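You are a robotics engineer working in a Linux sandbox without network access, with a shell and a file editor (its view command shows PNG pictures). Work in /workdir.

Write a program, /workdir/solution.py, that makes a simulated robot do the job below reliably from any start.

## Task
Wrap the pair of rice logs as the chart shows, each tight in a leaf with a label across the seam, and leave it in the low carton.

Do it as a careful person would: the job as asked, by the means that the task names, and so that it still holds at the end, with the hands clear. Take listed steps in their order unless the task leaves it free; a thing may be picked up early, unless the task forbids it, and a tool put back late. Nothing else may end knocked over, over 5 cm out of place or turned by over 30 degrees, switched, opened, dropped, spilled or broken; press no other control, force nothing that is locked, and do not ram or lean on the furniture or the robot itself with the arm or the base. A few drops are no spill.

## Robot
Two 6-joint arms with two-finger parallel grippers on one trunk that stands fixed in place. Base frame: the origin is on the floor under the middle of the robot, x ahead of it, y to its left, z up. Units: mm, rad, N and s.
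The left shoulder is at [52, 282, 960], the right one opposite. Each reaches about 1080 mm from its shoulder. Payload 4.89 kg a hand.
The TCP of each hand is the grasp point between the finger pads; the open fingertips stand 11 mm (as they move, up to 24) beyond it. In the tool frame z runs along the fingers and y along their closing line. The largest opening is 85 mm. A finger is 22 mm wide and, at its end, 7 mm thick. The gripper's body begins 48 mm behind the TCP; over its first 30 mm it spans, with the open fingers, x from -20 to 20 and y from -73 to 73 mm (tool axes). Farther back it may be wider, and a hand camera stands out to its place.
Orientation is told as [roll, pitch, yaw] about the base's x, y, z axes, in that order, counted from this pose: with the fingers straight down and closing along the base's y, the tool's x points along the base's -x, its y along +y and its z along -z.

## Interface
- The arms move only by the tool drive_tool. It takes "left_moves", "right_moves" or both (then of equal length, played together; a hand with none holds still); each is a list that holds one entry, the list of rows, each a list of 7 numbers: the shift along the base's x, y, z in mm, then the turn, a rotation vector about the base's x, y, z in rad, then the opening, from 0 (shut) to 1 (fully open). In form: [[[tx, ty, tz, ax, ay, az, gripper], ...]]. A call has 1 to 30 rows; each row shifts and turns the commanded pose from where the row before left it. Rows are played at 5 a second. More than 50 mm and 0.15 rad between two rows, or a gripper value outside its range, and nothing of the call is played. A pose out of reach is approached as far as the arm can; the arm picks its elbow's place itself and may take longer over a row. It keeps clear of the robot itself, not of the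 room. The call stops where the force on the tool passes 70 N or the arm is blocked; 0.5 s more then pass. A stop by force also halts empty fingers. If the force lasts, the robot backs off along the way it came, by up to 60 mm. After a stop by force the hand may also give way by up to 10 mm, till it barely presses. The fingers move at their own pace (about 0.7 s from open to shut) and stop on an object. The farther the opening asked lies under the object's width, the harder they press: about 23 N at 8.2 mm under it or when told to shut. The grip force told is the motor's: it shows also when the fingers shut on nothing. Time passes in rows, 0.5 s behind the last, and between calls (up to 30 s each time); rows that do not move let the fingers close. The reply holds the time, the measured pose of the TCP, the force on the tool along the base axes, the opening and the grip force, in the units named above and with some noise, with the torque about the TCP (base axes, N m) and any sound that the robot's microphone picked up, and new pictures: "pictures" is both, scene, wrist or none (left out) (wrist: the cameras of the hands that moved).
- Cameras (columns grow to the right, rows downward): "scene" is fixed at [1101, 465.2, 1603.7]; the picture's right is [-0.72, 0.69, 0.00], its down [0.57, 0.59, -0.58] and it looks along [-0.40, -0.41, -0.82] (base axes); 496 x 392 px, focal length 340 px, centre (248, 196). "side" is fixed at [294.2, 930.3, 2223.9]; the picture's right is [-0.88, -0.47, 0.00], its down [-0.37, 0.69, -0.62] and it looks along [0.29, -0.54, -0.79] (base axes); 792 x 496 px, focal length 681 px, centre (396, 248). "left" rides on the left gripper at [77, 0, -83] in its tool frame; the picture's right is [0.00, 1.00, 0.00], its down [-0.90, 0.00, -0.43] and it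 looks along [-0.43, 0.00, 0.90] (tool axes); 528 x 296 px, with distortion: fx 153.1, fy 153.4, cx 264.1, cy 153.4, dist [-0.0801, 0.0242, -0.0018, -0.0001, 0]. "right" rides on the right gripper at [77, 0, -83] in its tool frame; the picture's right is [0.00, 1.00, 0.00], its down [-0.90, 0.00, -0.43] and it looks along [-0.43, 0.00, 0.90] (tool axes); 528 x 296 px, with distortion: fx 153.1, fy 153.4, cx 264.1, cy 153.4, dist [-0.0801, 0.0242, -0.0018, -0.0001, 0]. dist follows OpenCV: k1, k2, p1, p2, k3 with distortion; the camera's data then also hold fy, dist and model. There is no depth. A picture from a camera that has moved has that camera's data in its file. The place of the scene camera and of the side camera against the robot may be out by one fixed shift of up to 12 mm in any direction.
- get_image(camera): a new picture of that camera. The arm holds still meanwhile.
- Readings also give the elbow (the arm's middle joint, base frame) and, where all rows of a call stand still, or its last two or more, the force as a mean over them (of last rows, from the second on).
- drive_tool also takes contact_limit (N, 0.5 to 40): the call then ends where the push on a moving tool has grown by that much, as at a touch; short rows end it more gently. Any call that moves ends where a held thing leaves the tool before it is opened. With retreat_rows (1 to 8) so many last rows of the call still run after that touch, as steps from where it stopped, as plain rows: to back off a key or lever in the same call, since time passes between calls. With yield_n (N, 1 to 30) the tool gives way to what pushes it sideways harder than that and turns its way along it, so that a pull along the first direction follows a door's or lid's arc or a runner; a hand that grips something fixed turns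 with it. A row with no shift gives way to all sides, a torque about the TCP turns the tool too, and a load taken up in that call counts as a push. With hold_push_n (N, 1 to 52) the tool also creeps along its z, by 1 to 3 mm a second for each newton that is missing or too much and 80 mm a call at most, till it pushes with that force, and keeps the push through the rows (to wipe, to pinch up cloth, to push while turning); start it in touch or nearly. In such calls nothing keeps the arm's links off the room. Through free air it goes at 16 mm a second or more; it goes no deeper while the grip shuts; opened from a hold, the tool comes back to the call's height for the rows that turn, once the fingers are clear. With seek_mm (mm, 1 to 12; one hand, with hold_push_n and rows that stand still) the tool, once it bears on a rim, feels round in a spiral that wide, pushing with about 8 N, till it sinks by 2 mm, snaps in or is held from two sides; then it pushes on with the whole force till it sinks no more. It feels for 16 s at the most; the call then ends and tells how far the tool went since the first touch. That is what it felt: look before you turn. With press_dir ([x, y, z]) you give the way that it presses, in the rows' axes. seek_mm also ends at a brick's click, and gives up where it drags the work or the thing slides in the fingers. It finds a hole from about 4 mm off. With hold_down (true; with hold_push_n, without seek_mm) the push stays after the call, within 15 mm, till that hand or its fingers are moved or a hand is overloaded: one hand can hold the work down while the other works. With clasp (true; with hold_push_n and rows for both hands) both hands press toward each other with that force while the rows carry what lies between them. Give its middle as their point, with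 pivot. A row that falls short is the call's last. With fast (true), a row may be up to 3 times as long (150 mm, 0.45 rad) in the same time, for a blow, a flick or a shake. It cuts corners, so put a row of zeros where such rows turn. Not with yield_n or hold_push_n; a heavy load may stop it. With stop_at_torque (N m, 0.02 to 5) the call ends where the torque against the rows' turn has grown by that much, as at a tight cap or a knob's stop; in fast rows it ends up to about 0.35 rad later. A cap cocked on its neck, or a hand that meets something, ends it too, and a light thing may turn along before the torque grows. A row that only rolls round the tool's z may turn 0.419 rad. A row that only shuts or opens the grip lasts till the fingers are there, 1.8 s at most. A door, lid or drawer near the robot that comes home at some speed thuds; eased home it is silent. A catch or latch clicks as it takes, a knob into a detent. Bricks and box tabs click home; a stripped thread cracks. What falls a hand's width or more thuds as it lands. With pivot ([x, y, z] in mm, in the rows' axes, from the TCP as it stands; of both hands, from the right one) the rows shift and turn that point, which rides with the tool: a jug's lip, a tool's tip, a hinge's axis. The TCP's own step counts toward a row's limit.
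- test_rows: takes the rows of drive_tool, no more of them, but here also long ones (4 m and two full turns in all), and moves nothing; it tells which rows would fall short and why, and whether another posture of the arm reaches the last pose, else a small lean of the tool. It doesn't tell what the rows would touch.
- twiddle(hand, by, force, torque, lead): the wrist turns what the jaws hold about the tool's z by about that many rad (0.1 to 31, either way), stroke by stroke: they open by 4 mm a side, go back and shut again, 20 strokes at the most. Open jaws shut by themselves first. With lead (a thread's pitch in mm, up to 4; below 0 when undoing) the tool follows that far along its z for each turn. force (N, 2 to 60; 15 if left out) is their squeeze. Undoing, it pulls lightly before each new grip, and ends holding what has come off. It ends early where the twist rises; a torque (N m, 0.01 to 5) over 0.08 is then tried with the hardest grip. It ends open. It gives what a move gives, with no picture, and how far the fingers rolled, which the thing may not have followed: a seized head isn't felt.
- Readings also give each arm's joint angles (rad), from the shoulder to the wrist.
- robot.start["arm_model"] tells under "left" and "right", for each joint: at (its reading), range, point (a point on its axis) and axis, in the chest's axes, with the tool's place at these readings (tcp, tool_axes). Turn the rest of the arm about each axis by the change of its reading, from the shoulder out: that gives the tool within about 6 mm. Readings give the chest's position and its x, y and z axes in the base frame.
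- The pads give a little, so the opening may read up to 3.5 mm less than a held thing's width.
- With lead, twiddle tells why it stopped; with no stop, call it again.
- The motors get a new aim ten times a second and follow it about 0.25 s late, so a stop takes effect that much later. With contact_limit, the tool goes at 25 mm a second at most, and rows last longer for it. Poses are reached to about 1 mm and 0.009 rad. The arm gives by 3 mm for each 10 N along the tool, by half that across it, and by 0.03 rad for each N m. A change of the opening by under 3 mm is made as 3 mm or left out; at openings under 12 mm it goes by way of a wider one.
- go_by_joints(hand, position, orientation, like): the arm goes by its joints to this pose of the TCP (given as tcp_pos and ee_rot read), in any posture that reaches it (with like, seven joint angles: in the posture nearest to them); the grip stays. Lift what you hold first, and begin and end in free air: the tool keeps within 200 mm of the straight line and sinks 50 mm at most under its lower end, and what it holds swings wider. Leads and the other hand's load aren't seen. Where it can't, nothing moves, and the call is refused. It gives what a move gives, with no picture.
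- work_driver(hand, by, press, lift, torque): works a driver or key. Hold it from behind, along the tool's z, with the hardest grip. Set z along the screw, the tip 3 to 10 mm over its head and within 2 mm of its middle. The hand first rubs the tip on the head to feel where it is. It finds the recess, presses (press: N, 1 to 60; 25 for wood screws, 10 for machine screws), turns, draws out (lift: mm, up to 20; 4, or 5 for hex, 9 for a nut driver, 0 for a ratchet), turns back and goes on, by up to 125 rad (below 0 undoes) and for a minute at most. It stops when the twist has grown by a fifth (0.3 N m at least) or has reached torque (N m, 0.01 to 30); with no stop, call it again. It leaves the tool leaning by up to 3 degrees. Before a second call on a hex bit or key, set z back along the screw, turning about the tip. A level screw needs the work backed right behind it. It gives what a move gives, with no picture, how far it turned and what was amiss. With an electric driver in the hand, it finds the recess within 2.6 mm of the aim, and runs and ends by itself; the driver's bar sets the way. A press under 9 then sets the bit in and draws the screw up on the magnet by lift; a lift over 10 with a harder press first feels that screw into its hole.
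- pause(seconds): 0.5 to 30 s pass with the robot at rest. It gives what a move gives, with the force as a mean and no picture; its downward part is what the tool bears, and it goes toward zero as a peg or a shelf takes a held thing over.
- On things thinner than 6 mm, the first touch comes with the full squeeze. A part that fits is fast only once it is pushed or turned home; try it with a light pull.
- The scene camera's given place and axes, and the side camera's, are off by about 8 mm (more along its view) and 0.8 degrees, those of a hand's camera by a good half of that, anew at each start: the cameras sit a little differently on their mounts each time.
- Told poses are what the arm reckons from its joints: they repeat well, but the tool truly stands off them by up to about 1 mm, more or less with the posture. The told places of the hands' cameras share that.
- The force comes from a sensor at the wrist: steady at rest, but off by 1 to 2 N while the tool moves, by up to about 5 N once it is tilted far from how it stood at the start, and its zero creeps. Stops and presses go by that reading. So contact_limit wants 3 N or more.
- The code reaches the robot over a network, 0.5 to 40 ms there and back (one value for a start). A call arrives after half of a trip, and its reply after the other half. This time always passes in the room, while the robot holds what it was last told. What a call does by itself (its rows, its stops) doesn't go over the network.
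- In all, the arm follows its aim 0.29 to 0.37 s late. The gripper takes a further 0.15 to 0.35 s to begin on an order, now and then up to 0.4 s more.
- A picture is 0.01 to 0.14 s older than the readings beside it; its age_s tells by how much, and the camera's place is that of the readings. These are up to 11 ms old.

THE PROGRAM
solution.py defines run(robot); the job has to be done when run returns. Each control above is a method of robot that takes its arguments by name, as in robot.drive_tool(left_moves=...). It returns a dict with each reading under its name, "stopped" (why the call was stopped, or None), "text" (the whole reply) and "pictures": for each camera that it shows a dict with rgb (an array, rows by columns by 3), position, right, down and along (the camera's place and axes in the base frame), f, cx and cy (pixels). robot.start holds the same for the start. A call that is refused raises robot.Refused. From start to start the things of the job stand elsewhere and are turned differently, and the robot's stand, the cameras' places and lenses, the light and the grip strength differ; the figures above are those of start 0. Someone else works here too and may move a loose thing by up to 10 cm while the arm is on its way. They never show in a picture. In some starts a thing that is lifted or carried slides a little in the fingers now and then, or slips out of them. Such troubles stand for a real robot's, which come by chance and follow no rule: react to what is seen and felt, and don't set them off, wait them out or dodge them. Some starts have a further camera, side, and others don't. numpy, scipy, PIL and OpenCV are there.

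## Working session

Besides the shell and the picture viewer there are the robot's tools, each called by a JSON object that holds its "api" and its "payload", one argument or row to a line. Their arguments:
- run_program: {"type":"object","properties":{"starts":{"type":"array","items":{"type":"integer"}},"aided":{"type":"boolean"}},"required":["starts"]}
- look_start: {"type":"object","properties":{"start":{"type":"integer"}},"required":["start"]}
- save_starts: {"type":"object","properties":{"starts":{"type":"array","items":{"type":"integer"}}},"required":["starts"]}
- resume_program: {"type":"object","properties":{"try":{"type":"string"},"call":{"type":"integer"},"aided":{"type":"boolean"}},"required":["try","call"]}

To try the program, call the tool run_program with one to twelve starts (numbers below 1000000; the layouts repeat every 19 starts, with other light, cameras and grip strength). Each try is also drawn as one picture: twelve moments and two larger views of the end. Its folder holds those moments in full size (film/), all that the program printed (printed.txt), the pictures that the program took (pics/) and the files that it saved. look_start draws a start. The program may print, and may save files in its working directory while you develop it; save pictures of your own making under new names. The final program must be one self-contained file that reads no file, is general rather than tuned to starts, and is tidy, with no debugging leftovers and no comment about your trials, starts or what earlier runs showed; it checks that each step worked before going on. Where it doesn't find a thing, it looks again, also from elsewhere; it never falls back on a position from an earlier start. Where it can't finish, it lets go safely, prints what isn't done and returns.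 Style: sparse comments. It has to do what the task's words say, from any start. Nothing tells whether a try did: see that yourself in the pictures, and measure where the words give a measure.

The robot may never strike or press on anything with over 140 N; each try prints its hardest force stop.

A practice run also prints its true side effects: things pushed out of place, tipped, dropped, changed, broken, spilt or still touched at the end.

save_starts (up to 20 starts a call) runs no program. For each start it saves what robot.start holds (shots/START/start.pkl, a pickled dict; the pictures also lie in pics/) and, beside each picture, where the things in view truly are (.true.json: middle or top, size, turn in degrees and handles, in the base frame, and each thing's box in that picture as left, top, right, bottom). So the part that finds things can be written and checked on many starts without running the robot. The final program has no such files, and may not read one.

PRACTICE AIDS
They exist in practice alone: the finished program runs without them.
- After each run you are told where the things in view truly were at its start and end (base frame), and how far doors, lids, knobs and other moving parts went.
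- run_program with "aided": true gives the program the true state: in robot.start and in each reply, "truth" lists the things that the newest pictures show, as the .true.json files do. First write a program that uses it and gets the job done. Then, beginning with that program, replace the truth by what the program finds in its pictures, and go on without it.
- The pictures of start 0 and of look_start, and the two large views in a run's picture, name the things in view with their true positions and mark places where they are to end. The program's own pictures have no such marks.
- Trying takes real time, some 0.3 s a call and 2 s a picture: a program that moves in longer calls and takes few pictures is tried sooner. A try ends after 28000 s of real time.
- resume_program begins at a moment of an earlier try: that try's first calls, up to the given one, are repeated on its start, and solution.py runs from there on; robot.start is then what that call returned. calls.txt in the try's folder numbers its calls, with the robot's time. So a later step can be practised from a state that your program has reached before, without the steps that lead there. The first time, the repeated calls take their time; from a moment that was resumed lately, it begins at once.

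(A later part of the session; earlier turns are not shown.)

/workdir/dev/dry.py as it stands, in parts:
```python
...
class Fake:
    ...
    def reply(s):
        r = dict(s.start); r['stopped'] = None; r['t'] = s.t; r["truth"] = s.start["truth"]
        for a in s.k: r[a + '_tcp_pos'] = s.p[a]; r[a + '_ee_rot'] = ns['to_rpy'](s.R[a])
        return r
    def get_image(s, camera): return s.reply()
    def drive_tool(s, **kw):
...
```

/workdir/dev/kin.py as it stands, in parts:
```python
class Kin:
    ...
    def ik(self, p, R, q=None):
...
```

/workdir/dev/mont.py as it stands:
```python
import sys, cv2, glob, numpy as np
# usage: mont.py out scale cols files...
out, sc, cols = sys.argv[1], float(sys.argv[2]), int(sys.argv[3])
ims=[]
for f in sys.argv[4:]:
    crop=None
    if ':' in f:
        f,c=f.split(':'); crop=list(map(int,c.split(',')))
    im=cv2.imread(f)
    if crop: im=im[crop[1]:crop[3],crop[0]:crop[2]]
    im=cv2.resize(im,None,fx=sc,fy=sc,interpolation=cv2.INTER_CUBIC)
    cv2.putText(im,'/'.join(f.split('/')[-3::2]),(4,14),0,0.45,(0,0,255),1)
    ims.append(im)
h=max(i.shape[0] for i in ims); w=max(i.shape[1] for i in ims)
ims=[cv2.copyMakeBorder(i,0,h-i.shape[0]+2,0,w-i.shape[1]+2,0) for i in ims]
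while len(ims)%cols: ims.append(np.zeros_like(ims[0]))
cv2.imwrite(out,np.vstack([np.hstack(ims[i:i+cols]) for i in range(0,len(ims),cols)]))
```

View /workdir/tmp/a.png

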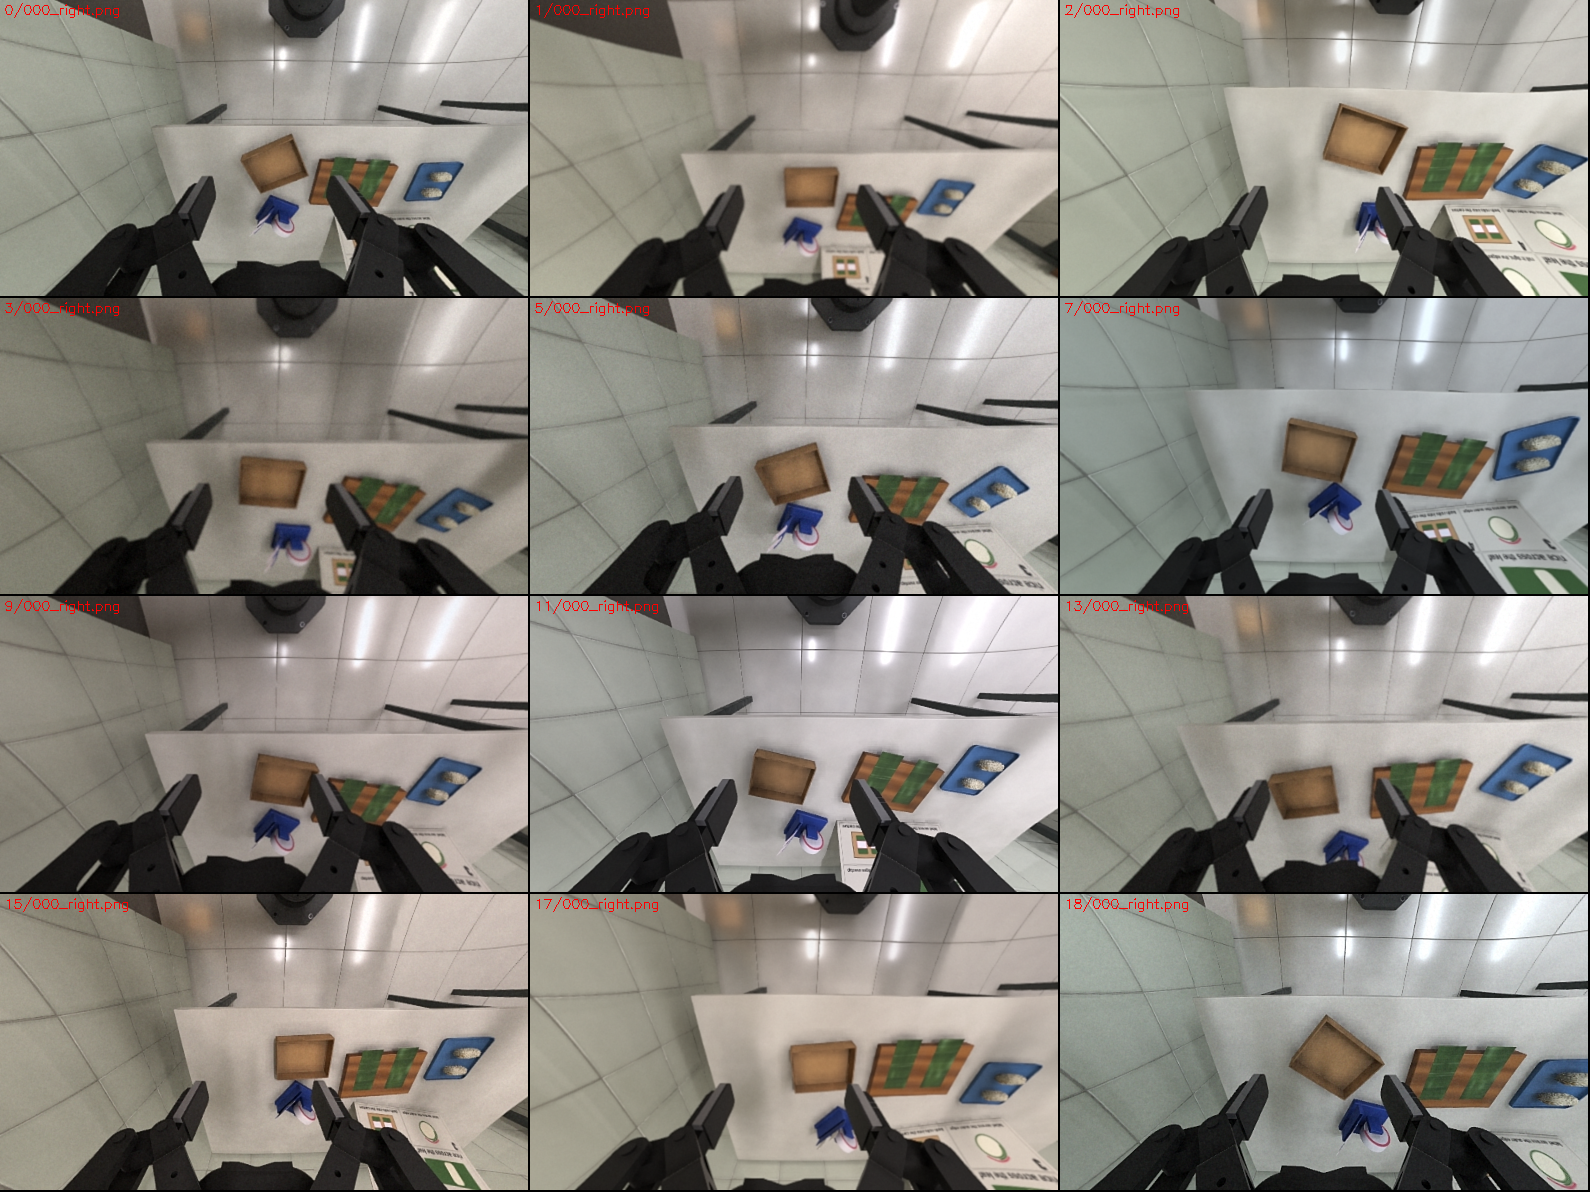

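```bash
cd /workdir; cat > dev/core.py <<'E'
import cv2
import numpy as np
from scipy.optimize import least_squares
from scipy.spatial.transform import Rotation as Rot

UP = np.array([0.0, 0.0, 1.0])
TOOL_DOWN = np.diag([-1.0, 1.0, -1.0])

# Arm geometry, mm.
PLANE_OFFSET, WRIST_LINK, HAND_LENGTH, ARM_REACH = 134.0, 100.0, 242.0, 802.0
FULL_OPEN = 85.0

# The things of the job, mm.
TABLE_Z, BOARD_Z = 740.0, 765.0
CRUISE_Z = 900.0


class Trouble(Exception):
    """A step did not work."""


def unit(v):
    v = np.asarray(v, float)
    return v / np.linalg.norm(v)


def rot(axis, deg):
    return Rot.from_rotvec(unit(axis) * np.radians(deg)).as_matrix()


def sin(deg):
    return np.sin(np.radians(deg))


def cos(deg):
    return np.cos(np.radians(deg))


def heading(v):
    return np.degrees(np.arctan2(v[1], v[0]))


def wrap(deg, period=360):
    return (deg + period / 2) % period - period / 2


def tool_axes(z, x):
    z = unit(z)
    x = unit(x - z * (x @ z))
    return np.column_stack([x, np.cross(z, x), z])


def tip_length(width):
    """How far the fingertips stand beyond the TCP."""
    return np.sqrt(57.5 ** 2 - (width / 2 - 5.5) ** 2) - 33


def backed(pose, distance):
    return pose[0] - distance * pose[1][:, 2], pose[1]


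def raised(pose, height):
    return pose[0] + height * UP, pose[1]


class Frame:
    """A level frame: u ahead, v to its left, heights from the origin."""

    def __init__(self, origin, yaw):
        self.o, self.yaw = np.array(origin, float), yaw
        self.u = np.array([cos(yaw), sin(yaw), 0.0])
        self.v = np.cross(UP, self.u)
        self.axes = np.column_stack([self.u, self.v, UP])

    def at(self, a, b=0.0, h=0.0):
        return self.o + self.axes @ (a, b, h)

    def world(self, points):
        return self.o + np.asarray(points, float) @ self.axes.T

    def local(self, points):
        return (np.asarray(points, float) - self.o) @ self.axes

    def moved(self, a, b=0.0, turn=0.0):
        return Frame(self.at(a, b), self.yaw + turn)


class Arm:
    def __init__(self, robot, name):
        self.robot, self.name = robot, name
        self.side = 1 if name == 'left' else -1
        self.shoulder = np.array(robot.start['chest position']) + robot.start['arm_model'][name]['point'][0]
        self.mount = np.zeros(6)
        self.reply = robot.start
        self.opening = min(FULL_OPEN, self.width)
        self.p, self.R = self.measured()

    def read(self, key):
        return np.array(self.reply[f'{self.name}_{key}'], float)

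    @property
    def width(self):
        return float(self.read('gripper_width'))

    @property
    def squeeze(self):
        return float(self.read('gripper_force'))

    @property
    def pose(self):
        return self.p, self.R

    def measured(self):
        return self.read('tcp_pos'), Rot.from_euler('xyz', self.read('ee_rot')).as_matrix() @ TOOL_DOWN

    def _wrist(self, p, z):
        """The last wrist link's direction, and the reach to spare, for a tool at p that points along z."""
        w = p - HAND_LENGTH * z - self.shoulder
        pan = heading(w) + self.side * np.degrees(np.arcsin(PLANE_OFFSET / np.hypot(*w[:2])))
        out = np.array([cos(pan), sin(pan), 0.0])
        link = unit(np.cross(z, np.cross(UP, out)))
        joint = w - WRIST_LINK * link
        return link, ARM_REACH - np.hypot(joint @ out, joint[2])

    def spare(self, *poses):
        return min(self._wrist(p, R[:, 2])[1] for p, R in (pose[:2] for pose in poses))

    def roll_of(self, p, R):
        home = -self._wrist(p, R[:, 2])[0]
        return np.degrees(np.arctan2(R[:, 0] @ np.cross(R[:, 2], home), R[:, 0] @ home))

    def rolled(self, p, z, roll):
        return p, tool_axes(z, rot(z, roll) @ -self._wrist(p, z)[0])

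    def outward(self, p):
        return unit((p - self.shoulder) * (1, 1, 0))

    def path(self, way, step=45.0, turn=8.3, **options):
        """Goes through the poses (p, R[, opening]); returns why it stopped, or None."""
        p, R, opening, rows = self.p, self.R, self.opening, []
        for pose in way:
            opening = pose[2] if len(pose) > 2 else opening
            shift, spin = pose[0] - p, Rot.from_matrix(pose[1] @ R.T).as_rotvec()
            n = max(1, int(np.ceil(max(np.linalg.norm(shift) / step, np.degrees(np.linalg.norm(spin)) / turn))))
            rows += [[float(v) for v in (*shift / n, *spin / n, opening / FULL_OPEN)]] * n
            p, R = pose[:2]
        for i in range(0, len(rows), 30):
            self.reply = self.robot.drive_tool(**{f'{self.name}_moves': [rows[i:i + 30]]}, **options)
            if self.reply['stopped']:
                print('STOP', self.name, self.reply['stopped'])
                self.p, self.R = self.measured()
                self.opening = rows[i:i + 30][-1][6] * FULL_OPEN
                return self.reply['stopped']
        self.p, self.R, self.opening = p, R, opening
        miss = np.linalg.norm(self.read('tcp_pos') - p)
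        if miss > 3:
            print('SHORT', self.name, p.round(1), self.read('tcp_pos'), 'spare %.0f' % self.spare((p, R)))

    def grip(self, opening):
        return self.path([(self.p, self.R, opening)])

    def route(self, pose, over=None):
        """Poses that lead up to a height, across without winding the wrist through its stop, and down."""
        p0, p1 = self.p.copy(), pose[0].copy()
        if over is not None:
            p0[2], p1[2] = max(p0[2], over), max(p1[2], over)
        r0, r1 = self.roll_of(p0, self.R), self.roll_of(p1, pose[1])
        z0, z1 = self.R[:, 2], pose[1][:, 2]
        n = int(max(np.linalg.norm(p1 - p0) / 42, np.hypot(r1 - r0, np.degrees(np.arccos(min(1, z0 @ z1)))) / 7)) + 1
        way = [(p0, self.R)] if p0[2] > self.p[2] else []
        way += [self.rolled(p0 + (p1 - p0) * t, unit(z0 + (z1 - z0) * t), r0 + (r1 - r0) * t)
                for t in np.linspace(0, 1, n + 1)[1:]]
        return way + [pose] * int(p1[2] > pose[0][2])

    def travel(self, pose, over=CRUISE_Z, opening=None):
        way = self.route(pose[:2], over)
        return self.path(way if opening is None else [(*w, opening) for w in way])

    def park(self):
        p = self.shoulder + (540, 15 * self.side, 20)
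        self.travel(self.rolled(p, -UP, 0), opening=FULL_OPEN)

    def view(self, target, distance, roll=0.0, lean=0.0, beyond=0.0):
        """A pose that shows the target, leaning outward as far as the reach asks."""
        target = np.asarray(target, float)
        while True:
            z = sin(lean) * self.outward(target) - cos(lean) * UP
            p, R = self.rolled(target - distance * z, z, roll)
            pose = p - beyond * R[:, 0], R
            if self.spare(pose) > 10 or lean >= 50:
                return pose
            lean += 2.5
E
cat > dev/dbg.py <<'E'

import builtins
def print(*a, **k):
    with open('log.txt', 'a') as f:
        builtins.print(*a, **k, file=f)

def truth(r, name):
    return [t for t in r.get('truth', []) if name in t['name'] and 'centre' in t]
E
cat > dev/e20.py <<'E'
def run(robot):
    L, Rr = Arm(robot, 'left'), Arm(robot, 'right')
    seen = {}
    def shot(a, tag):
        r = robot.get_image(camera=a.name)
        for t in r.get('truth', []):
            if 'centre' in t: seen[(t['name'], tuple(t['centre']))] = t
        print('shot', tag)
    get = lambda s: [t for k, t in seen.items() if s in k[0]]
    Rr.park()
    L.travel(L.view((780, 170, BOARD_Z), 280), opening=85); shot(L, 'survey')
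    M = np.mean([t['centre'] for t in get('leaf')], 0)
    for roll in (-85, 0, 85):
        L.travel(L.view(M, 130, roll, 10, 35), over=None); shot(L, 'cal')
    for t in get('log')[:2]:
        f = Frame(t['centre'], wrap(t['yaw'], 180))
        L.travel((f.at(0, 0, 75), tool_axes(-UP, -f.u)), over=None); shot(L, 'log')
    L.park()
    Rr.travel(Rr.view((850, -230, BOARD_Z), 290, 0, 15), opening=85); shot(Rr, 'survey')
    for roll in (-85, 0, 85):
        Rr.travel(Rr.view(M, 130, roll, 10, 35), over=None); shot(Rr, 'cal')
    Rr.travel(Rr.view(get('carton')[0]['centre'], 150, 0, 0, 30), over=None); shot(Rr, 'carton')
    lb = get('sticky label')
    c = np.mean([t['centre'] for t in lb], 0)
    k = np.array(lb[0]['own_corners']); d = unit((k[2] + k[3] - k[0] - k[1]) * (1, 1, 0))
    Rr.travel(Rr.view(c + 90 * d, 70, 0, 15, 0)); shot(Rr, 'labA')
    Rr.travel(Rr.view(c + 20 * d, 75, -70, 15, 20)); shot(Rr, 'labB')
    Rr.travel(Rr.view(c + 70 * d, 70, -80, 15, 0)); shot(Rr, 'labC')
E
cat dev/core.py dev/dbg.py dev/e20.py > solution.py
cat > dev/chk.py <<'E'
import sys, pickle, numpy as np
sys.path.insert(0,'dev')
exec(open('dev/core.py').read()); exec(open('dev/kin.py').read())
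class F: pass
r=F(); r.start=pickle.load(open('shots/0/start.pkl','rb'))
for n in ('left','right'):
    a=Arm(r,n); k=Kin(r.start,n)
    print(n,a.shoulder,a.roll_of(*a.pose),np.degrees(k.q0[-1]))
    for roll in (-85,85,150):
      for lean in (0,30):
        p,R=a.view((800,0,765),100,roll,lean)
        q=k.q0
        for w in a.route((p,R)): q=k.ik(*w,q)
        print(roll,lean,R[:,0].round(2),np.degrees(q).round(),a.spare((p,R)))
E
python3 dev/chk.py
```

```text
left [ 60.  420.1 960. ] -3.292867862231215 3.3397709878175688
-85 0 [-0.43 -0.9   0.  ] [ 21.  57.  45. 102.  90.  85.] 47.23237786607217
-85 30 [-0.43 -0.9   0.04] [ 18.  43.  89. 161.  84.  85.] 220.10878030168044
85 0 [0.27 0.96 0.  ] [ 20.  57.  45. 102.  90. -85.] 47.23237786607217
85 30 [ 0.28  0.95 -0.13] [ 18.  43.  89. 161.  84. -85.] 220.10878030168044
150 0 [0.99 0.16 0.  ] [  20.   57.   45.  102.   90. -150.] 47.23237786607217
150 30 [0.89 0.23 0.38] [  18.   43.   89.  161.   84. -150.] 220.10878030168044
right [  60.  -419.9  960. ] 4.700546161598022 4.659865747798985
-85 0 [ 0.27 -0.96  0.  ] [ 21.  57.  45. 102.  90. -85.] 47.330431823272306
-85 30 [ 0.28 -0.95 -0.13] [ 18.  43.  89. 161.  84. -85.] 220.209178739825
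85 0 [-0.43  0.9   0.  ] [ 21.  57.  45. 102.  90.  85.] 47.330431823272306
85 30 [-0.43  0.9   0.04] [ 18.  43.  89. 161.  84.  85.] 220.209178739825
150 0 [0.64 0.77 0.  ] [ 21.  57.  45. 102.  90. 150.] 47.330431823272306
150 30 [0.54 0.7  0.47] [ 18.  43.  89. 161.  84. 150.] 220.209178739825
```

{"api": "run_program", "payload": {
  "starts": [190,191,192,193,194,195,196,197,198,199,200,201],
  "aided": true
}}

```text
start 190: the program ran to its end; ended at 46 s after 30 calls; force stops 0; side effects: none; picture: runs/019_start190/film.png
truly, at the start (base frame, mm): low carton top [732.0, -216.0, 744.0], turned -65.0 degrees; long banana leaf middle [794.0, 118.0, 765.0], its own corners [[879.0, 146.0, 765.0], [714.0, 159.0, 765.0], [709.0, 89.0, 765.0], [874.0, 77.0, 765.0]], 100% lying open; long banana leaf middle [785.0, -2.0, 765.0], its own corners [[870.0, 27.0, 765.0], [705.0, 39.0, 765.0], [700.0, -30.0, 765.0], [865.0, -43.0, 765.0]], 100% lying open; sticky rice log middle [785.0, 368.0, 760.0], turned 2.0 degrees; sticky rice log middle [855.0, 371.0, 760.0], turned 2.0 degrees; sticky label middle [892.0, -253.0, 834.0], its own corners [[871.0, -263.0, 858.0], [896.0, -276.0, 858.0], [913.0, -243.0, 809.0], [888.0, -230.0, 809.0]], 73% lying open; sticky label middle [941.0, -277.0, 834.0], its own corners [[920.0, -288.0, 858.0], [945.0, -300.0, 858.0], [961.0, -267.0, 809.0], [936.0, -254.0, 809.0]], 70% lying open; small blue tray middle [820.0, 370.0, 745.0], turned -88.0 degrees; low carton middle [732.0, -216.0, 760.0], turned -65.0 degrees; wrapping board middle [817.0, 56.0, 752.0], turned -94.0 degrees
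truly, at the end (base frame, mm): low carton top [732.0, -216.0, 744.0], turned -65.0 degrees; long banana leaf middle [794.0, 118.0, 765.0], its own corners [[879.0, 146.0, 765.0], [714.0, 159.0, 765.0], [709.0, 89.0, 765.0], [874.0, 77.0, 765.0]], 100% lying open; long banana leaf middle [785.0, -2.0, 765.0], its own corners [[870.0, 27.0, 765.0], [705.0, 39.0, 765.0], [700.0, -30.0, 765.0], [865.0, -43.0, 765.0]], 100% lying open; sticky rice log middle [785.0, 368.0, 760.0], turned 2.0 degrees; sticky rice log middle [855.0, 371.0, 760.0], turned 2.0 degrees; sticky label middle [892.0, -253.0, 834.0], its own corners [[871.0, -263.0, 858.0], [896.0, -276.0, 858.0], [913.0, -243.0, 809.0], [888.0, -230.0, 809.0]], 73% lying open; sticky label middle [941.0, -277.0, 834.0], its own corners [[920.0, -288.0, 858.0], [945.0, -300.0, 858.0], [961.0, -267.0, 809.0], [936.0, -254.0, 809.0]], 70% lying open; label holder middle [947.0, -204.0, 791.0], turned -27.0 degrees; low carton middle [732.0, -216.0, 760.0], turned -65.0 degrees; wrapping board middle [817.0, 56.0, 752.0], turned -94.0 degrees; small blue tray middle [820.0, 370.0, 745.0], turned -88.0 degrees

start 191: the program ran to its end; ended at 44 s after 30 calls; force stops 0; side effects: none; picture: runs/019_start191/film.png
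truly, at the start (base frame, mm): low carton top [727.0, -326.0, 744.0], turned -90.0 degrees; long banana leaf middle [846.0, -6.0, 765.0], its own corners [[932.0, 20.0, 765.0], [768.0, 38.0, 765.0], [760.0, -32.0, 765.0], [924.0, -50.0, 765.0]], 100% lying open; long banana leaf middle [833.0, -125.0, 765.0], its own corners [[919.0, -100.0, 765.0], [755.0, -82.0, 765.0], [747.0, -151.0, 765.0], [911.0, -169.0, 765.0]], 100% lying open; sticky rice log middle [768.0, 198.0, 760.0], turned -8.0 degrees; sticky rice log middle [837.0, 188.0, 760.0], turned -8.0 degrees; sticky label middle [908.0, -401.0, 834.0], its own corners [[887.0, -412.0, 858.0], [913.0, -424.0, 858.0], [928.0, -390.0, 809.0], [903.0, -378.0, 809.0]], 70% lying open; sticky label middle [957.0, -423.0, 834.0], its own corners [[936.0, -435.0, 858.0], [961.0, -447.0, 858.0], [977.0, -413.0, 809.0], [952.0, -401.0, 809.0]], 69% lying open; low carton middle [727.0, -326.0, 760.0], turned -90.0 degrees
truly, at the end (base frame, mm): low carton top [727.0, -326.0, 744.0], turned -90.0 degrees; long banana leaf middle [846.0, -6.0, 765.0], its own corners [[932.0, 20.0, 765.0], [768.0, 38.0, 765.0], [760.0, -32.0, 765.0], [924.0, -50.0, 765.0]], 100% lying open; long banana leaf middle [833.0, -125.0, 765.0], its own corners [[919.0, -100.0, 765.0], [755.0, -82.0, 765.0], [747.0, -151.0, 765.0], [911.0, -169.0, 765.0]], 100% lying open; sticky rice log middle [768.0, 198.0, 760.0], turned -8.0 degrees; sticky rice log middle [837.0, 188.0, 760.0], turned -8.0 degrees; sticky label middle [908.0, -401.0, 834.0], its own corners [[887.0, -412.0, 858.0], [913.0, -424.0, 858.0], [928.0, -390.0, 809.0], [903.0, -378.0, 809.0]], 70% lying open; sticky label middle [957.0, -423.0, 834.0], its own corners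 [[936.0, -435.0, 858.0], [961.0, -447.0, 858.0], [977.0, -413.0, 809.0], [952.0, -401.0, 809.0]], 69% lying open; label holder middle [961.0, -350.0, 791.0], turned -25.0 degrees; low carton middle [727.0, -326.0, 760.0], turned -90.0 degrees; wrapping board middle [867.0, -69.0, 752.0], turned -96.0 degrees; wrapping chart middle [1187.0, -59.0, 873.0], turned -94.0 degrees; small blue tray middle [803.0, 193.0, 745.0], turned -98.0 degrees

start 192: the program ran to its end; ended at 48 s after 30 calls; force stops 0; side effects: none; picture: runs/019_start192/film.png
truly, at the start (base frame, mm): low carton top [735.0, -309.0, 744.0], turned -106.0 degrees; long banana leaf middle [815.0, 48.0, 765.0], its own corners [[898.0, 83.0, 765.0], [733.0, 82.0, 765.0], [733.0, 13.0, 765.0], [898.0, 13.0, 765.0]], 100% lying open; long banana leaf middle [816.0, -72.0, 765.0], its own corners [[898.0, -37.0, 765.0], [733.0, -37.0, 765.0], [733.0, -107.0, 765.0], [898.0, -107.0, 765.0]], 100% lying open; sticky rice log middle [812.0, 266.0, 760.0], turned -18.0 degrees; sticky rice log middle [878.0, 244.0, 760.0], turned -18.0 degrees; sticky label middle [990.0, -290.0, 834.0], its own corners [[974.0, -307.0, 858.0], [1002.0, -309.0, 858.0], [1005.0, -272.0, 809.0], [977.0, -270.0, 809.0]], 71% lying open; sticky label middle [1044.0, -293.0, 834.0], its own corners [[1028.0, -311.0, 858.0], [1056.0, -313.0, 858.0], [1059.0, -276.0, 809.0], [1031.0, -274.0, 809.0]], 71% lying open; low carton middle [735.0, -309.0, 760.0], turned -106.0 degrees; wrapping board middle [843.0, -12.0, 752.0], turned -90.0 degrees; label holder middle [1021.0, -223.0, 791.0], turned -4.0 degrees
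truly, at the end (base frame, mm): low carton top [735.0, -309.0, 744.0], turned -106.0 degrees; long banana leaf middle [815.0, 48.0, 765.0], its own corners [[898.0, 83.0, 765.0], [733.0, 82.0, 765.0], [733.0, 13.0, 765.0], [898.0, 13.0, 765.0]], 100% lying open; long banana leaf middle [816.0, -72.0, 765.0], its own corners [[898.0, -37.0, 765.0], [733.0, -37.0, 765.0], [733.0, -107.0, 765.0], [898.0, -107.0, 765.0]], 100% lying open; sticky rice log middle [812.0, 266.0, 760.0], turned -18.0 degrees; sticky rice log middle [878.0, 244.0, 760.0], turned -18.0 degrees; sticky label middle [990.0, -290.0, 834.0], its own corners [[974.0, -307.0, 858.0], [1002.0, -309.0, 858.0], [1005.0, -272.0, 809.0], [977.0, -270.0, 809.0]], 71% lying open; sticky label middle [1044.0, -293.0, 834.0], its own corners [[1028.0, -311.0, 858.0], [1056.0, -313.0, 858.0], [1059.0, -276.0, 809.0], [1031.0, -274.0, 809.0]], 71% lying open; label holder middle [1021.0, -223.0, 791.0], turned -4.0 degrees; wrapping board middle [843.0, -12.0, 752.0], turned -90.0 degrees; low carton middle [735.0, -309.0, 760.0], turned -106.0 degrees; small blue tray middle [845.0, 255.0, 745.0], turned -108.0 degrees

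start 193: the program ran to its end; ended at 43 s after 30 calls; force stops 0; side effects: none; picture: runs/019_start193/film.png
truly, at the start (base frame, mm): low carton top [723.0, -159.0, 744.0], turned -96.0 degrees; long banana leaf middle [810.0, 235.0, 765.0], its own corners [[897.0, 252.0, 765.0], [736.0, 286.0, 765.0], [722.0, 218.0, 765.0], [883.0, 184.0, 765.0]], 100% lying open; long banana leaf middle [785.0, 118.0, 765.0], its own corners [[873.0, 135.0, 765.0], [711.0, 169.0, 765.0], [697.0, 100.0, 765.0], [858.0, 66.0, 765.0]], 100% lying open; sticky rice log middle [831.0, 481.0, 760.0], turned -24.0 degrees; sticky rice log middle [895.0, 453.0, 760.0], turned -24.0 degrees; sticky label middle [938.0, -150.0, 834.0], its own corners [[922.0, -167.0, 858.0], [950.0, -170.0, 858.0], [954.0, -133.0, 809.0], [926.0, -130.0, 809.0]], 69% lying open; sticky label middle [992.0, -156.0, 834.0], its own corners [[976.0, -173.0, 858.0], [1003.0, -176.0, 858.0], [1008.0, -139.0, 809.0], [980.0, -136.0, 809.0]], 69% lying open; low carton middle [723.0, -159.0, 760.0], turned -96.0 degrees; label holder middle [973.0, -85.0, 791.0], turned -7.0 degrees; wrapping board middle [824.0, 171.0, 752.0], turned -102.0 degrees; small blue tray middle [863.0, 467.0, 745.0], turned -114.0 degrees
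truly, at the end (base frame, mm): low carton top [723.0, -159.0, 744.0], turned -96.0 degrees; long banana leaf middle [810.0, 235.0, 765.0], its own corners [[897.0, 252.0, 765.0], [736.0, 286.0, 765.0], [722.0, 218.0, 765.0], [883.0, 184.0, 765.0]], 100% lying open; long banana leaf middle [785.0, 118.0, 765.0], its own corners [[873.0, 135.0, 765.0], [711.0, 169.0, 765.0], [697.0, 100.0, 765.0], [858.0, 66.0, 765.0]], 100% lying open; sticky rice log middle [831.0, 481.0, 760.0], turned -24.0 degrees; sticky rice log middle [895.0, 453.0, 760.0], turned -24.0 degrees; sticky label middle [938.0, -150.0, 834.0], its own corners [[922.0, -167.0, 858.0], [950.0, -170.0, 858.0], [954.0, -133.0, 809.0], [926.0, -130.0, 809.0]], 69% lying open; sticky label middle [992.0, -156.0, 834.0], its own corners [[976.0, -173.0, 858.0], [1003.0, -176.0, 858.0], [1008.0, -139.0, 809.0], [980.0, -136.0, 809.0]], 69% lying open; label holder middle [973.0, -85.0, 791.0], turned -7.0 degrees; low carton middle [723.0, -159.0, 760.0], turned -96.0 degrees; wrapping board middle [824.0, 171.0, 752.0], turned -102.0 degrees; small blue tray middle [863.0, 467.0, 745.0], turned -114.0 degrees; wrapping chart middle [1173.0, 229.0, 873.0], turned -99.0 degrees

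start 194: the program ran to its end; ended at 46 s after 30 calls; force stops 0; side effects: none; picture: runs/019_start194/film.png
truly, at the start (base frame, mm): low carton top [740.0, -290.0, 744.0], turned -78.0 degrees; long banana leaf middle [806.0, 42.0, 765.0], its own corners [[893.0, 63.0, 765.0], [731.0, 91.0, 765.0], [719.0, 22.0, 765.0], [882.0, -6.0, 765.0]], 100% lying open; long banana leaf middle [786.0, -76.0, 765.0], its own corners [[873.0, -55.0, 765.0], [711.0, -28.0, 765.0], [699.0, -97.0, 765.0], [862.0, -124.0, 765.0]], 100% lying open; sticky rice log middle [825.0, 235.0, 760.0], turned 5.0 degrees; sticky rice log middle [895.0, 241.0, 760.0], turned 5.0 degrees; sticky label middle [939.0, -348.0, 834.0], its own corners [[924.0, -366.0, 858.0], [952.0, -367.0, 858.0], [955.0, -330.0, 809.0], [927.0, -328.0, 809.0]], 70% lying open; sticky label middle [993.0, -351.0, 834.0], its own corners [[978.0, -369.0, 858.0], [1006.0, -371.0, 858.0], [1008.0, -334.0, 809.0], [980.0, -332.0, 809.0]], 70% lying open; low carton middle [740.0, -290.0, 760.0], turned -78.0 degrees; label holder middle [971.0, -281.0, 791.0], turned -4.0 degrees; wrapping board middle [823.0, -21.0, 752.0], turned -100.0 degrees
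truly, at the end (base frame, mm): low carton top [740.0, -290.0, 744.0], turned -78.0 degrees; long banana leaf middle [806.0, 42.0, 765.0], its own corners [[893.0, 63.0, 765.0], [731.0, 91.0, 765.0], [719.0, 22.0, 765.0], [882.0, -6.0, 765.0]], 100% lying open; long banana leaf middle [786.0, -76.0, 765.0], its own corners [[873.0, -55.0, 765.0], [711.0, -28.0, 765.0], [699.0, -97.0, 765.0], [862.0, -124.0, 765.0]], 100% lying open; sticky rice log middle [825.0, 235.0, 760.0], turned 5.0 degrees; sticky rice log middle [895.0, 241.0, 760.0], turned 5.0 degrees; sticky label middle [939.0, -348.0, 834.0], its own corners [[924.0, -366.0, 858.0], [952.0, -367.0, 858.0], [955.0, -330.0, 809.0], [927.0, -328.0, 809.0]], 70% lying open; sticky label middle [993.0, -351.0, 834.0], its own corners [[978.0, -369.0, 858.0], [1006.0, -371.0, 858.0], [1008.0, -334.0, 809.0], [980.0, -332.0, 809.0]], 70% lying open; label holder middle [971.0, -281.0, 791.0], turned -4.0 degrees; low carton middle [740.0, -290.0, 760.0], turned -78.0 degrees; wrapping board middle [823.0, -21.0, 752.0], turned -100.0 degrees; small blue tray middle [860.0, 238.0, 745.0], turned -85.0 degrees

start 195: the program ran to its end; ended at 42 s after 30 calls; force stops 0; side effects: none; picture: runs/019_start195/film.png
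truly, at the start (base frame, mm): low carton top [744.0, -313.0, 744.0], turned -70.0 degrees; long banana leaf middle [830.0, 77.0, 765.0], its own corners [[914.0, 106.0, 765.0], [750.0, 118.0, 765.0], [745.0, 48.0, 765.0], [909.0, 36.0, 765.0]], 100% lying open; long banana leaf middle [821.0, -43.0, 765.0], its own corners [[906.0, -14.0, 765.0], [741.0, -2.0, 765.0], [736.0, -72.0, 765.0], [901.0, -84.0, 765.0]], 100% lying open; sticky rice log middle [801.0, 337.0, 760.0], turned -34.0 degrees; sticky rice log middle [859.0, 298.0, 760.0], turned -34.0 degrees; sticky label middle [889.0, -353.0, 834.0], its own corners [[870.0, -367.0, 858.0], [896.0, -376.0, 858.0], [908.0, -340.0, 809.0], [882.0, -331.0, 809.0]], 71% lying open; sticky label middle [940.0, -370.0, 834.0], its own corners [[921.0, -384.0, 858.0], [947.0, -393.0, 858.0], [959.0, -358.0, 809.0], [933.0, -349.0, 809.0]], 71% lying open; low carton middle [744.0, -313.0, 760.0], turned -70.0 degrees; label holder middle [936.0, -297.0, 791.0], turned -19.0 degrees
truly, at the end (base frame, mm): low carton top [744.0, -313.0, 744.0], turned -70.0 degrees; long banana leaf middle [830.0, 77.0, 765.0], its own corners [[914.0, 106.0, 765.0], [750.0, 118.0, 765.0], [745.0, 48.0, 765.0], [909.0, 36.0, 765.0]], 100% lying open; long banana leaf middle [821.0, -43.0, 765.0], its own corners [[906.0, -14.0, 765.0], [741.0, -2.0, 765.0], [736.0, -72.0, 765.0], [901.0, -84.0, 765.0]], 100% lying open; sticky rice log middle [801.0, 337.0, 760.0], turned -34.0 degrees; sticky rice log middle [859.0, 298.0, 760.0], turned -34.0 degrees; sticky label middle [889.0, -353.0, 834.0], its own corners [[870.0, -367.0, 858.0], [896.0, -376.0, 858.0], [908.0, -340.0, 809.0], [882.0, -331.0, 809.0]], 71% lying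 open; sticky label middle [940.0, -370.0, 834.0], its own corners [[921.0, -384.0, 858.0], [947.0, -393.0, 858.0], [959.0, -358.0, 809.0], [933.0, -349.0, 809.0]], 71% lying open; label holder middle [936.0, -297.0, 791.0], turned -19.0 degrees; low carton middle [744.0, -313.0, 760.0], turned -70.0 degrees; wrapping board middle [853.0, 15.0, 752.0], turned -94.0 degrees; small blue tray middle [830.0, 317.0, 745.0], turned -124.0 degrees

start 196: the program ran to its end; ended at 46 s after 30 calls; force stops 0; side effects: none; picture: runs/019_start196/film.png
truly, at the start (base frame, mm): low carton top [799.0, -318.0, 744.0], turned -72.0 degrees; long banana leaf middle [813.0, 70.0, 765.0], its own corners [[899.0, 96.0, 765.0], [735.0, 114.0, 765.0], [727.0, 45.0, 765.0], [891.0, 26.0, 765.0]], 100% lying open; long banana leaf middle [800.0, -49.0, 765.0], its own corners [[886.0, -23.0, 765.0], [722.0, -5.0, 765.0], [714.0, -75.0, 765.0], [878.0, -93.0, 765.0]], 100% lying open; sticky rice log middle [735.0, 303.0, 760.0], turned 10.0 degrees; sticky rice log middle [804.0, 315.0, 760.0], turned 10.0 degrees; sticky label middle [1008.0, -240.0, 834.0], its own corners [[987.0, -251.0, 858.0], [1012.0, -264.0, 858.0], [1029.0, -230.0, 809.0], [1003.0, -218.0, 809.0]], 72% lying open; sticky label middle [1057.0, -264.0, 834.0], its own corners [[1036.0, -275.0, 858.0], [1061.0, -287.0, 858.0], [1077.0, -254.0, 809.0], [1052.0, -241.0, 809.0]], 71% lying open; small blue tray middle [770.0, 309.0, 745.0], turned -80.0 degrees; low carton middle [799.0, -318.0, 760.0], turned -72.0 degrees; wrapping board middle [834.0, 8.0, 752.0], turned -96.0 degrees; wrapping chart middle [1106.0, 198.0, 873.0], turned -99.0 degrees
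truly, at the end (base frame, mm): low carton top [799.0, -318.0, 744.0], turned -72.0 degrees; long banana leaf middle [813.0, 70.0, 765.0], its own corners [[899.0, 96.0, 765.0], [735.0, 114.0, 765.0], [727.0, 45.0, 765.0], [891.0, 26.0, 765.0]], 100% lying open; long banana leaf middle [800.0, -49.0, 765.0], its own corners [[886.0, -23.0, 765.0], [722.0, -5.0, 765.0], [714.0, -75.0, 765.0], [878.0, -93.0, 765.0]], 100% lying open; sticky rice log middle [735.0, 303.0, 760.0], turned 10.0 degrees; sticky rice log middle [804.0, 315.0, 760.0], turned 10.0 degrees; sticky label middle [1008.0, -240.0, 834.0], its own corners [[987.0, -251.0, 858.0], [1012.0, -264.0, 858.0], [1029.0, -230.0, 809.0], [1003.0, -218.0, 809.0]], 72% lying open; sticky label middle [1057.0, -264.0, 834.0], its own corners [[1036.0, -275.0, 858.0], [1061.0, -287.0, 858.0], [1077.0, -254.0, 809.0], [1052.0, -241.0, 809.0]], 71% lying open; label holder middle [1062.0, -191.0, 791.0], turned -26.0 degrees; low carton middle [799.0, -318.0, 760.0], turned -72.0 degrees; wrapping board middle [834.0, 8.0, 752.0], turned -96.0 degrees; small blue tray middle [770.0, 309.0, 745.0], turned -80.0 degrees; wrapping chart middle [1106.0, 198.0, 873.0], turned -99.0 degrees

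start 197: the program ran to its end; ended at 44 s after 30 calls; force stops 0; side effects: none; picture: runs/019_start197/film.png
truly, at the start (base frame, mm): low carton top [764.0, -217.0, 744.0], turned -103.0 degrees; long banana leaf middle [805.0, 191.0, 765.0], its own corners [[892.0, 215.0, 765.0], [728.0, 237.0, 765.0], [719.0, 167.0, 765.0], [883.0, 146.0, 765.0]], 100% lying open; long banana leaf middle [790.0, 72.0, 765.0], its own corners [[876.0, 96.0, 765.0], [713.0, 118.0, 765.0], [703.0, 48.0, 765.0], [867.0, 27.0, 765.0]], 100% lying open; sticky rice log middle [735.0, 380.0, 760.0], turned 18.0 degrees; sticky rice log middle [802.0, 402.0, 760.0], turned 18.0 degrees; sticky label middle [891.0, -197.0, 834.0], its own corners [[868.0, -202.0, 858.0], [888.0, -221.0, 858.0], [913.0, -193.0, 809.0], [893.0, -174.0, 809.0]], 71% lying open; sticky label middle [931.0, -234.0, 834.0], its own corners [[908.0, -238.0, 858.0], [928.0, -257.0, 858.0], [953.0, -229.0, 809.0], [933.0, -211.0, 809.0]], 73% lying open; low carton middle [764.0, -217.0, 760.0], turned -103.0 degrees; small blue tray middle [769.0, 391.0, 745.0], turned -72.0 degrees; label holder middle [957.0, -165.0, 791.0], turned -42.0 degrees; wrapping board middle [825.0, 128.0, 752.0], turned -97.0 degrees
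truly, at the end (base frame, mm): low carton top [764.0, -217.0, 744.0], turned -103.0 degrees; long banana leaf middle [805.0, 191.0, 765.0], its own corners [[892.0, 215.0, 765.0], [728.0, 237.0, 765.0], [719.0, 167.0, 765.0], [883.0, 146.0, 765.0]], 100% lying open; long banana leaf middle [790.0, 72.0, 765.0], its own corners [[876.0, 96.0, 765.0], [713.0, 118.0, 765.0], [703.0, 48.0, 765.0], [867.0, 27.0, 765.0]], 100% lying open; sticky rice log middle [735.0, 380.0, 760.0], turned 18.0 degrees; sticky rice log middle [802.0, 402.0, 760.0], turned 18.0 degrees; sticky label middle [891.0, -197.0, 834.0], its own corners [[868.0, -202.0, 858.0], [888.0, -221.0, 858.0], [913.0, -193.0, 809.0], [893.0, -174.0, 809.0]], 71% lying open; sticky label middle [931.0, -234.0, 834.0], its own corners [[908.0, -238.0, 858.0], [928.0, -257.0, 858.0], [953.0, -229.0, 809.0], [933.0, -211.0, 809.0]], 73% lying open; label holder middle [957.0, -165.0, 791.0], turned -42.0 degrees; low carton middle [764.0, -217.0, 760.0], turned -103.0 degrees; small blue tray middle [769.0, 391.0, 745.0], turned -72.0 degrees; wrapping board middle [825.0, 128.0, 752.0], turned -97.0 degrees

start 198: the program ran to its end; ended at 44 s after 30 calls; force stops 0; side effects: none; picture: runs/019_start198/film.png
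truly, at the start (base frame, mm): low carton top [773.0, -292.0, 744.0], turned -54.0 degrees; long banana leaf middle [814.0, 79.0, 765.0], its own corners [[902.0, 97.0, 765.0], [740.0, 129.0, 765.0], [727.0, 60.0, 765.0], [889.0, 29.0, 765.0]], 100% lying open; long banana leaf middle [792.0, -39.0, 765.0], its own corners [[879.0, -20.0, 765.0], [717.0, 11.0, 765.0], [704.0, -58.0, 765.0], [866.0, -89.0, 765.0]], 100% lying open; sticky rice log middle [793.0, 325.0, 760.0], turned -21.0 degrees; sticky rice log middle [858.0, 301.0, 760.0], turned -21.0 degrees; sticky label middle [1023.0, -250.0, 834.0], its own corners [[1001.0, -260.0, 858.0], [1026.0, -273.0, 858.0], [1044.0, -240.0, 809.0], [1019.0, -227.0, 809.0]], 71% lying open; sticky label middle [1070.0, -275.0, 834.0], its own corners [[1049.0, -285.0, 858.0], [1074.0, -298.0, 858.0], [1091.0, -265.0, 809.0], [1067.0, -252.0, 809.0]], 74% lying open; low carton middle [773.0, -292.0, 760.0], turned -54.0 degrees
truly, at the end (base frame, mm): low carton top [773.0, -292.0, 744.0], turned -54.0 degrees; long banana leaf middle [814.0, 79.0, 765.0], its own corners [[902.0, 97.0, 765.0], [740.0, 129.0, 765.0], [727.0, 60.0, 765.0], [889.0, 29.0, 765.0]], 100% lying open; long banana leaf middle [792.0, -39.0, 765.0], its own corners [[879.0, -20.0, 765.0], [717.0, 11.0, 765.0], [704.0, -58.0, 765.0], [866.0, -89.0, 765.0]], 100% lying open; sticky rice log middle [793.0, 325.0, 760.0], turned -21.0 degrees; sticky rice log middle [858.0, 301.0, 760.0], turned -21.0 degrees; sticky label middle [1023.0, -250.0, 834.0], its own corners [[1001.0, -260.0, 858.0], [1026.0, -273.0, 858.0], [1044.0, -240.0, 809.0], [1019.0, -227.0, 809.0]], 71% lying open; sticky label middle [1070.0, -275.0, 834.0], its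 own corners [[1049.0, -285.0, 858.0], [1074.0, -298.0, 858.0], [1091.0, -265.0, 809.0], [1067.0, -252.0, 809.0]], 74% lying open; label holder middle [1078.0, -202.0, 791.0], turned -28.0 degrees; low carton middle [773.0, -292.0, 760.0], turned -54.0 degrees; wrapping board middle [830.0, 15.0, 752.0], turned -101.0 degrees; small blue tray middle [825.0, 313.0, 745.0], turned -111.0 degrees; wrapping chart middle [1105.0, 166.0, 873.0], turned -81.0 degrees

start 199: the program ran to its end; ended at 45 s after 30 calls; force stops 0; side effects: none; picture: runs/019_start199/film.png
truly, at the start (base frame, mm): low carton top [753.0, -65.0, 744.0], turned -101.0 degrees; long banana leaf middle [848.0, 261.0, 765.0], its own corners [[935.0, 280.0, 765.0], [773.0, 310.0, 765.0], [760.0, 242.0, 765.0], [922.0, 211.0, 765.0]], 100% lying open; long banana leaf middle [825.0, 143.0, 765.0], its own corners [[913.0, 162.0, 765.0], [751.0, 192.0, 765.0], [738.0, 124.0, 765.0], [900.0, 93.0, 765.0]], 100% lying open; sticky rice log middle [745.0, 469.0, 760.0], turned -14.0 degrees; sticky rice log middle [813.0, 452.0, 760.0], turned -14.0 degrees; sticky label middle [903.0, -121.0, 834.0], its own corners [[881.0, -130.0, 858.0], [906.0, -144.0, 858.0], [924.0, -112.0, 809.0], [900.0, -98.0, 809.0]], 71% lying open; sticky label middle [950.0, -148.0, 834.0], its own corners [[928.0, -157.0, 858.0], [952.0, -171.0, 858.0], [971.0, -139.0, 809.0], [947.0, -125.0, 809.0]], 71% lying open; small blue tray middle [779.0, 460.0, 745.0], turned -104.0 degrees; low carton middle [753.0, -65.0, 760.0], turned -101.0 degrees; wrapping board middle [864.0, 197.0, 752.0], turned -101.0 degrees
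truly, at the end (base frame, mm): low carton top [753.0, -65.0, 744.0], turned -101.0 degrees; long banana leaf middle [848.0, 261.0, 765.0], its own corners [[935.0, 280.0, 765.0], [773.0, 310.0, 765.0], [760.0, 242.0, 765.0], [922.0, 211.0, 765.0]], 100% lying open; long banana leaf middle [825.0, 143.0, 765.0], its own corners [[913.0, 162.0, 765.0], [751.0, 192.0, 765.0], [738.0, 124.0, 765.0], [900.0, 93.0, 765.0]], 100% lying open; sticky rice log middle [745.0, 469.0, 760.0], turned -14.0 degrees; sticky rice log middle [813.0, 452.0, 760.0], turned -14.0 degrees; sticky label middle [903.0, -121.0, 834.0], its own corners [[881.0, -130.0, 858.0], [906.0, -144.0, 858.0], [924.0, -112.0, 809.0], [900.0, -98.0, 809.0]], 71% lying open; sticky label middle [950.0, -148.0, 834.0], its own corners [[928.0, -157.0, 858.0], [952.0, -171.0, 858.0], [971.0, -139.0, 809.0], [947.0, -125.0, 809.0]], 71% lying open; label holder middle [961.0, -75.0, 791.0], turned -30.0 degrees; low carton middle [753.0, -65.0, 760.0], turned -101.0 degrees; small blue tray middle [779.0, 460.0, 745.0], turned -104.0 degrees; wrapping board middle [864.0, 197.0, 752.0], turned -101.0 degrees

start 200: the program ran to its end; ended at 48 s after 30 calls; force stops 0; side effects: none; picture: runs/019_start200/film.png
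truly, at the start (base frame, mm): low carton top [764.0, -139.0, 744.0], turned -90.0 degrees; long banana leaf middle [836.0, 236.0, 765.0], its own corners [[913.0, 282.0, 765.0], [749.0, 261.0, 765.0], [758.0, 191.0, 765.0], [922.0, 212.0, 765.0]], 100% lying open; long banana leaf middle [851.0, 117.0, 765.0], its own corners [[928.0, 162.0, 765.0], [765.0, 142.0, 765.0], [774.0, 72.0, 765.0], [937.0, 93.0, 765.0]], 100% lying open; sticky rice log middle [773.0, 450.0, 760.0], turned 9.0 degrees; sticky rice log middle [843.0, 460.0, 760.0], turned 9.0 degrees; sticky label middle [919.0, -151.0, 834.0], its own corners [[902.0, -167.0, 858.0], [929.0, -173.0, 858.0], [936.0, -136.0, 809.0], [909.0, -131.0, 809.0]], 69% lying open; sticky label middle [972.0, -162.0, 834.0], its own corners [[955.0, -178.0, 858.0], [982.0, -183.0, 858.0], [989.0, -146.0, 809.0], [962.0, -141.0, 809.0]], 71% lying open; low carton middle [764.0, -139.0, 760.0], turned -90.0 degrees; small blue tray middle [808.0, 455.0, 745.0], turned -81.0 degrees; wrapping board middle [871.0, 180.0, 752.0], turned -83.0 degrees; label holder middle [958.0, -89.0, 791.0], turned -11.0 degrees
truly, at the end (base frame, mm): low carton top [764.0, -139.0, 744.0], turned -90.0 degrees; long banana leaf middle [836.0, 236.0, 765.0], its own corners [[913.0, 282.0, 765.0], [749.0, 261.0, 765.0], [758.0, 191.0, 765.0], [922.0, 212.0, 765.0]], 100% lying open; long banana leaf middle [851.0, 117.0, 765.0], its own corners [[928.0, 162.0, 765.0], [765.0, 142.0, 765.0], [774.0, 72.0, 765.0], [937.0, 93.0, 765.0]], 100% lying open; sticky rice log middle [773.0, 450.0, 760.0], turned 9.0 degrees; sticky rice log middle [843.0, 460.0, 760.0], turned 9.0 degrees; sticky label middle [919.0, -151.0, 834.0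], its own corners [[902.0, -167.0, 858.0], [929.0, -173.0, 858.0], [936.0, -136.0, 809.0], [909.0, -131.0, 809.0]], 69% lying open; sticky label middle [972.0, -162.0, 834.0], its own corners [[955.0, -178.0, 858.0], [982.0, -183.0, 858.0], [989.0, -146.0, 809.0], [962.0, -141.0, 809.0]], 71% lying open; label holder middle [958.0, -89.0, 791.0], turned -11.0 degrees; low carton middle [764.0, -139.0, 760.0], turned -90.0 degrees; small blue tray middle [808.0, 455.0, 745.0], turned -81.0 degrees; wrapping board middle [871.0, 180.0, 752.0], turned -83.0 degrees

start 201: the program ran to its end; ended at 45 s after 30 calls; force stops 0; side effects: none; picture: runs/019_start201/film.png
truly, at the start (base frame, mm): low carton top [787.0, -223.0, 744.0], turned -104.0 degrees; long banana leaf middle [810.0, 190.0, 765.0], its own corners [[899.0, 205.0, 765.0], [738.0, 242.0, 765.0], [722.0, 174.0, 765.0], [883.0, 137.0, 765.0]], 100% lying open; long banana leaf middle [784.0, 73.0, 765.0], its own corners [[872.0, 88.0, 765.0], [711.0, 125.0, 765.0], [696.0, 57.0, 765.0], [856.0, 20.0, 765.0]], 100% lying open; sticky rice log middle [747.0, 406.0, 760.0], turned -12.0 degrees; sticky rice log middle [816.0, 392.0, 760.0], turned -12.0 degrees; sticky label middle [962.0, -196.0, 834.0], its own corners [[942.0, -208.0, 858.0], [968.0, -219.0, 858.0], [982.0, -184.0, 809.0], [956.0, -174.0, 809.0]], 71% lying open; sticky label middle [1012.0, -217.0, 834.0], its own corners [[992.0, -229.0, 858.0], [1018.0, -240.0, 858.0], [1032.0, -205.0, 809.0], [1006.0, -195.0, 809.0]], 71% lying open; low carton middle [787.0, -223.0, 760.0], turned -104.0 degrees; small blue tray middle [782.0, 399.0, 745.0], turned -102.0 degrees
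truly, at the end (base frame, mm): low carton top [787.0, -223.0, 744.0], turned -104.0 degrees; long banana leaf middle [810.0, 190.0, 765.0], its own corners [[899.0, 205.0, 765.0], [738.0, 242.0, 765.0], [722.0, 174.0, 765.0], [883.0, 137.0, 765.0]], 100% lying open; long banana leaf middle [784.0, 73.0, 765.0], its own corners [[872.0, 88.0, 765.0], [711.0, 125.0, 765.0], [696.0, 57.0, 765.0], [856.0, 20.0, 765.0]], 100% lying open; sticky rice log middle [747.0, 406.0, 760.0], turned -12.0 degrees; sticky rice log middle [816.0, 392.0, 760.0], turned -12.0 degrees; sticky label middle [962.0, -196.0, 834.0], its own corners [[942.0, -208.0, 858.0], [968.0, -219.0, 858.0], [982.0, -184.0, 809.0], [956.0, -174.0, 809.0]], 71% lying open; sticky label middle [1012.0, -217.0, 834.0], its own corners [[992.0, -229.0, 858.0], [1018.0, -240.0, 858.0], [1032.0, -205.0, 809.0], [1006.0, -195.0, 809.0]], 71% lying open; label holder middle [1014.0, -143.0, 791.0], turned -23.0 degrees; low carton middle [787.0, -223.0, 760.0], turned -104.0 degrees; small blue tray middle [782.0, 399.0, 745.0], turned -102.0 degrees; wrapping board middle [824.0, 125.0, 752.0], turned -103.0 degrees; wrapping chart middle [1106.0, 176.0, 873.0], turned -95.0 degrees
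```

```bash
cd /workdir; grep -h -v shot runs/019_*/log.txt | head; ls runs/019_start190/pics | grep png | tr '\n' ' '; cat runs/019_start190/pics/006_left.json; python3 dev/mont.py tmp/a.png 0.9 3 $(ls runs/019_start190/pics/*.png | grep -v /000_)
```

```text
SHORT right [ 951.8 -331.9  901.6] [ 951.3 -330.   904. ] spare 61
000_left.png 000_right.png 000_scene.png 000_side.png 003_left.png 006_left.png 008_left.png 011_left.png 014_left.png 016_left.png 020_right.png 023_right.png 025_right.png 028_right.png 030_right.png 032_right.png 035_right.png 037_right.png {"position": [741.5, 36.2, 975.4], "right": [-0.917, 0.3586, -0.1748], "down": [0.2638, 0.8738, 0.4086], "along": [0.2992, 0.3286, -0.8959], "f": 153.1, "cx": 264.1, "cy": 153.4, "fy": 153.4, "dist": [-0.0801, 0.0242, -0.0018, -0.0001, 0], "model": "radial", "age_s": 0.109}
```

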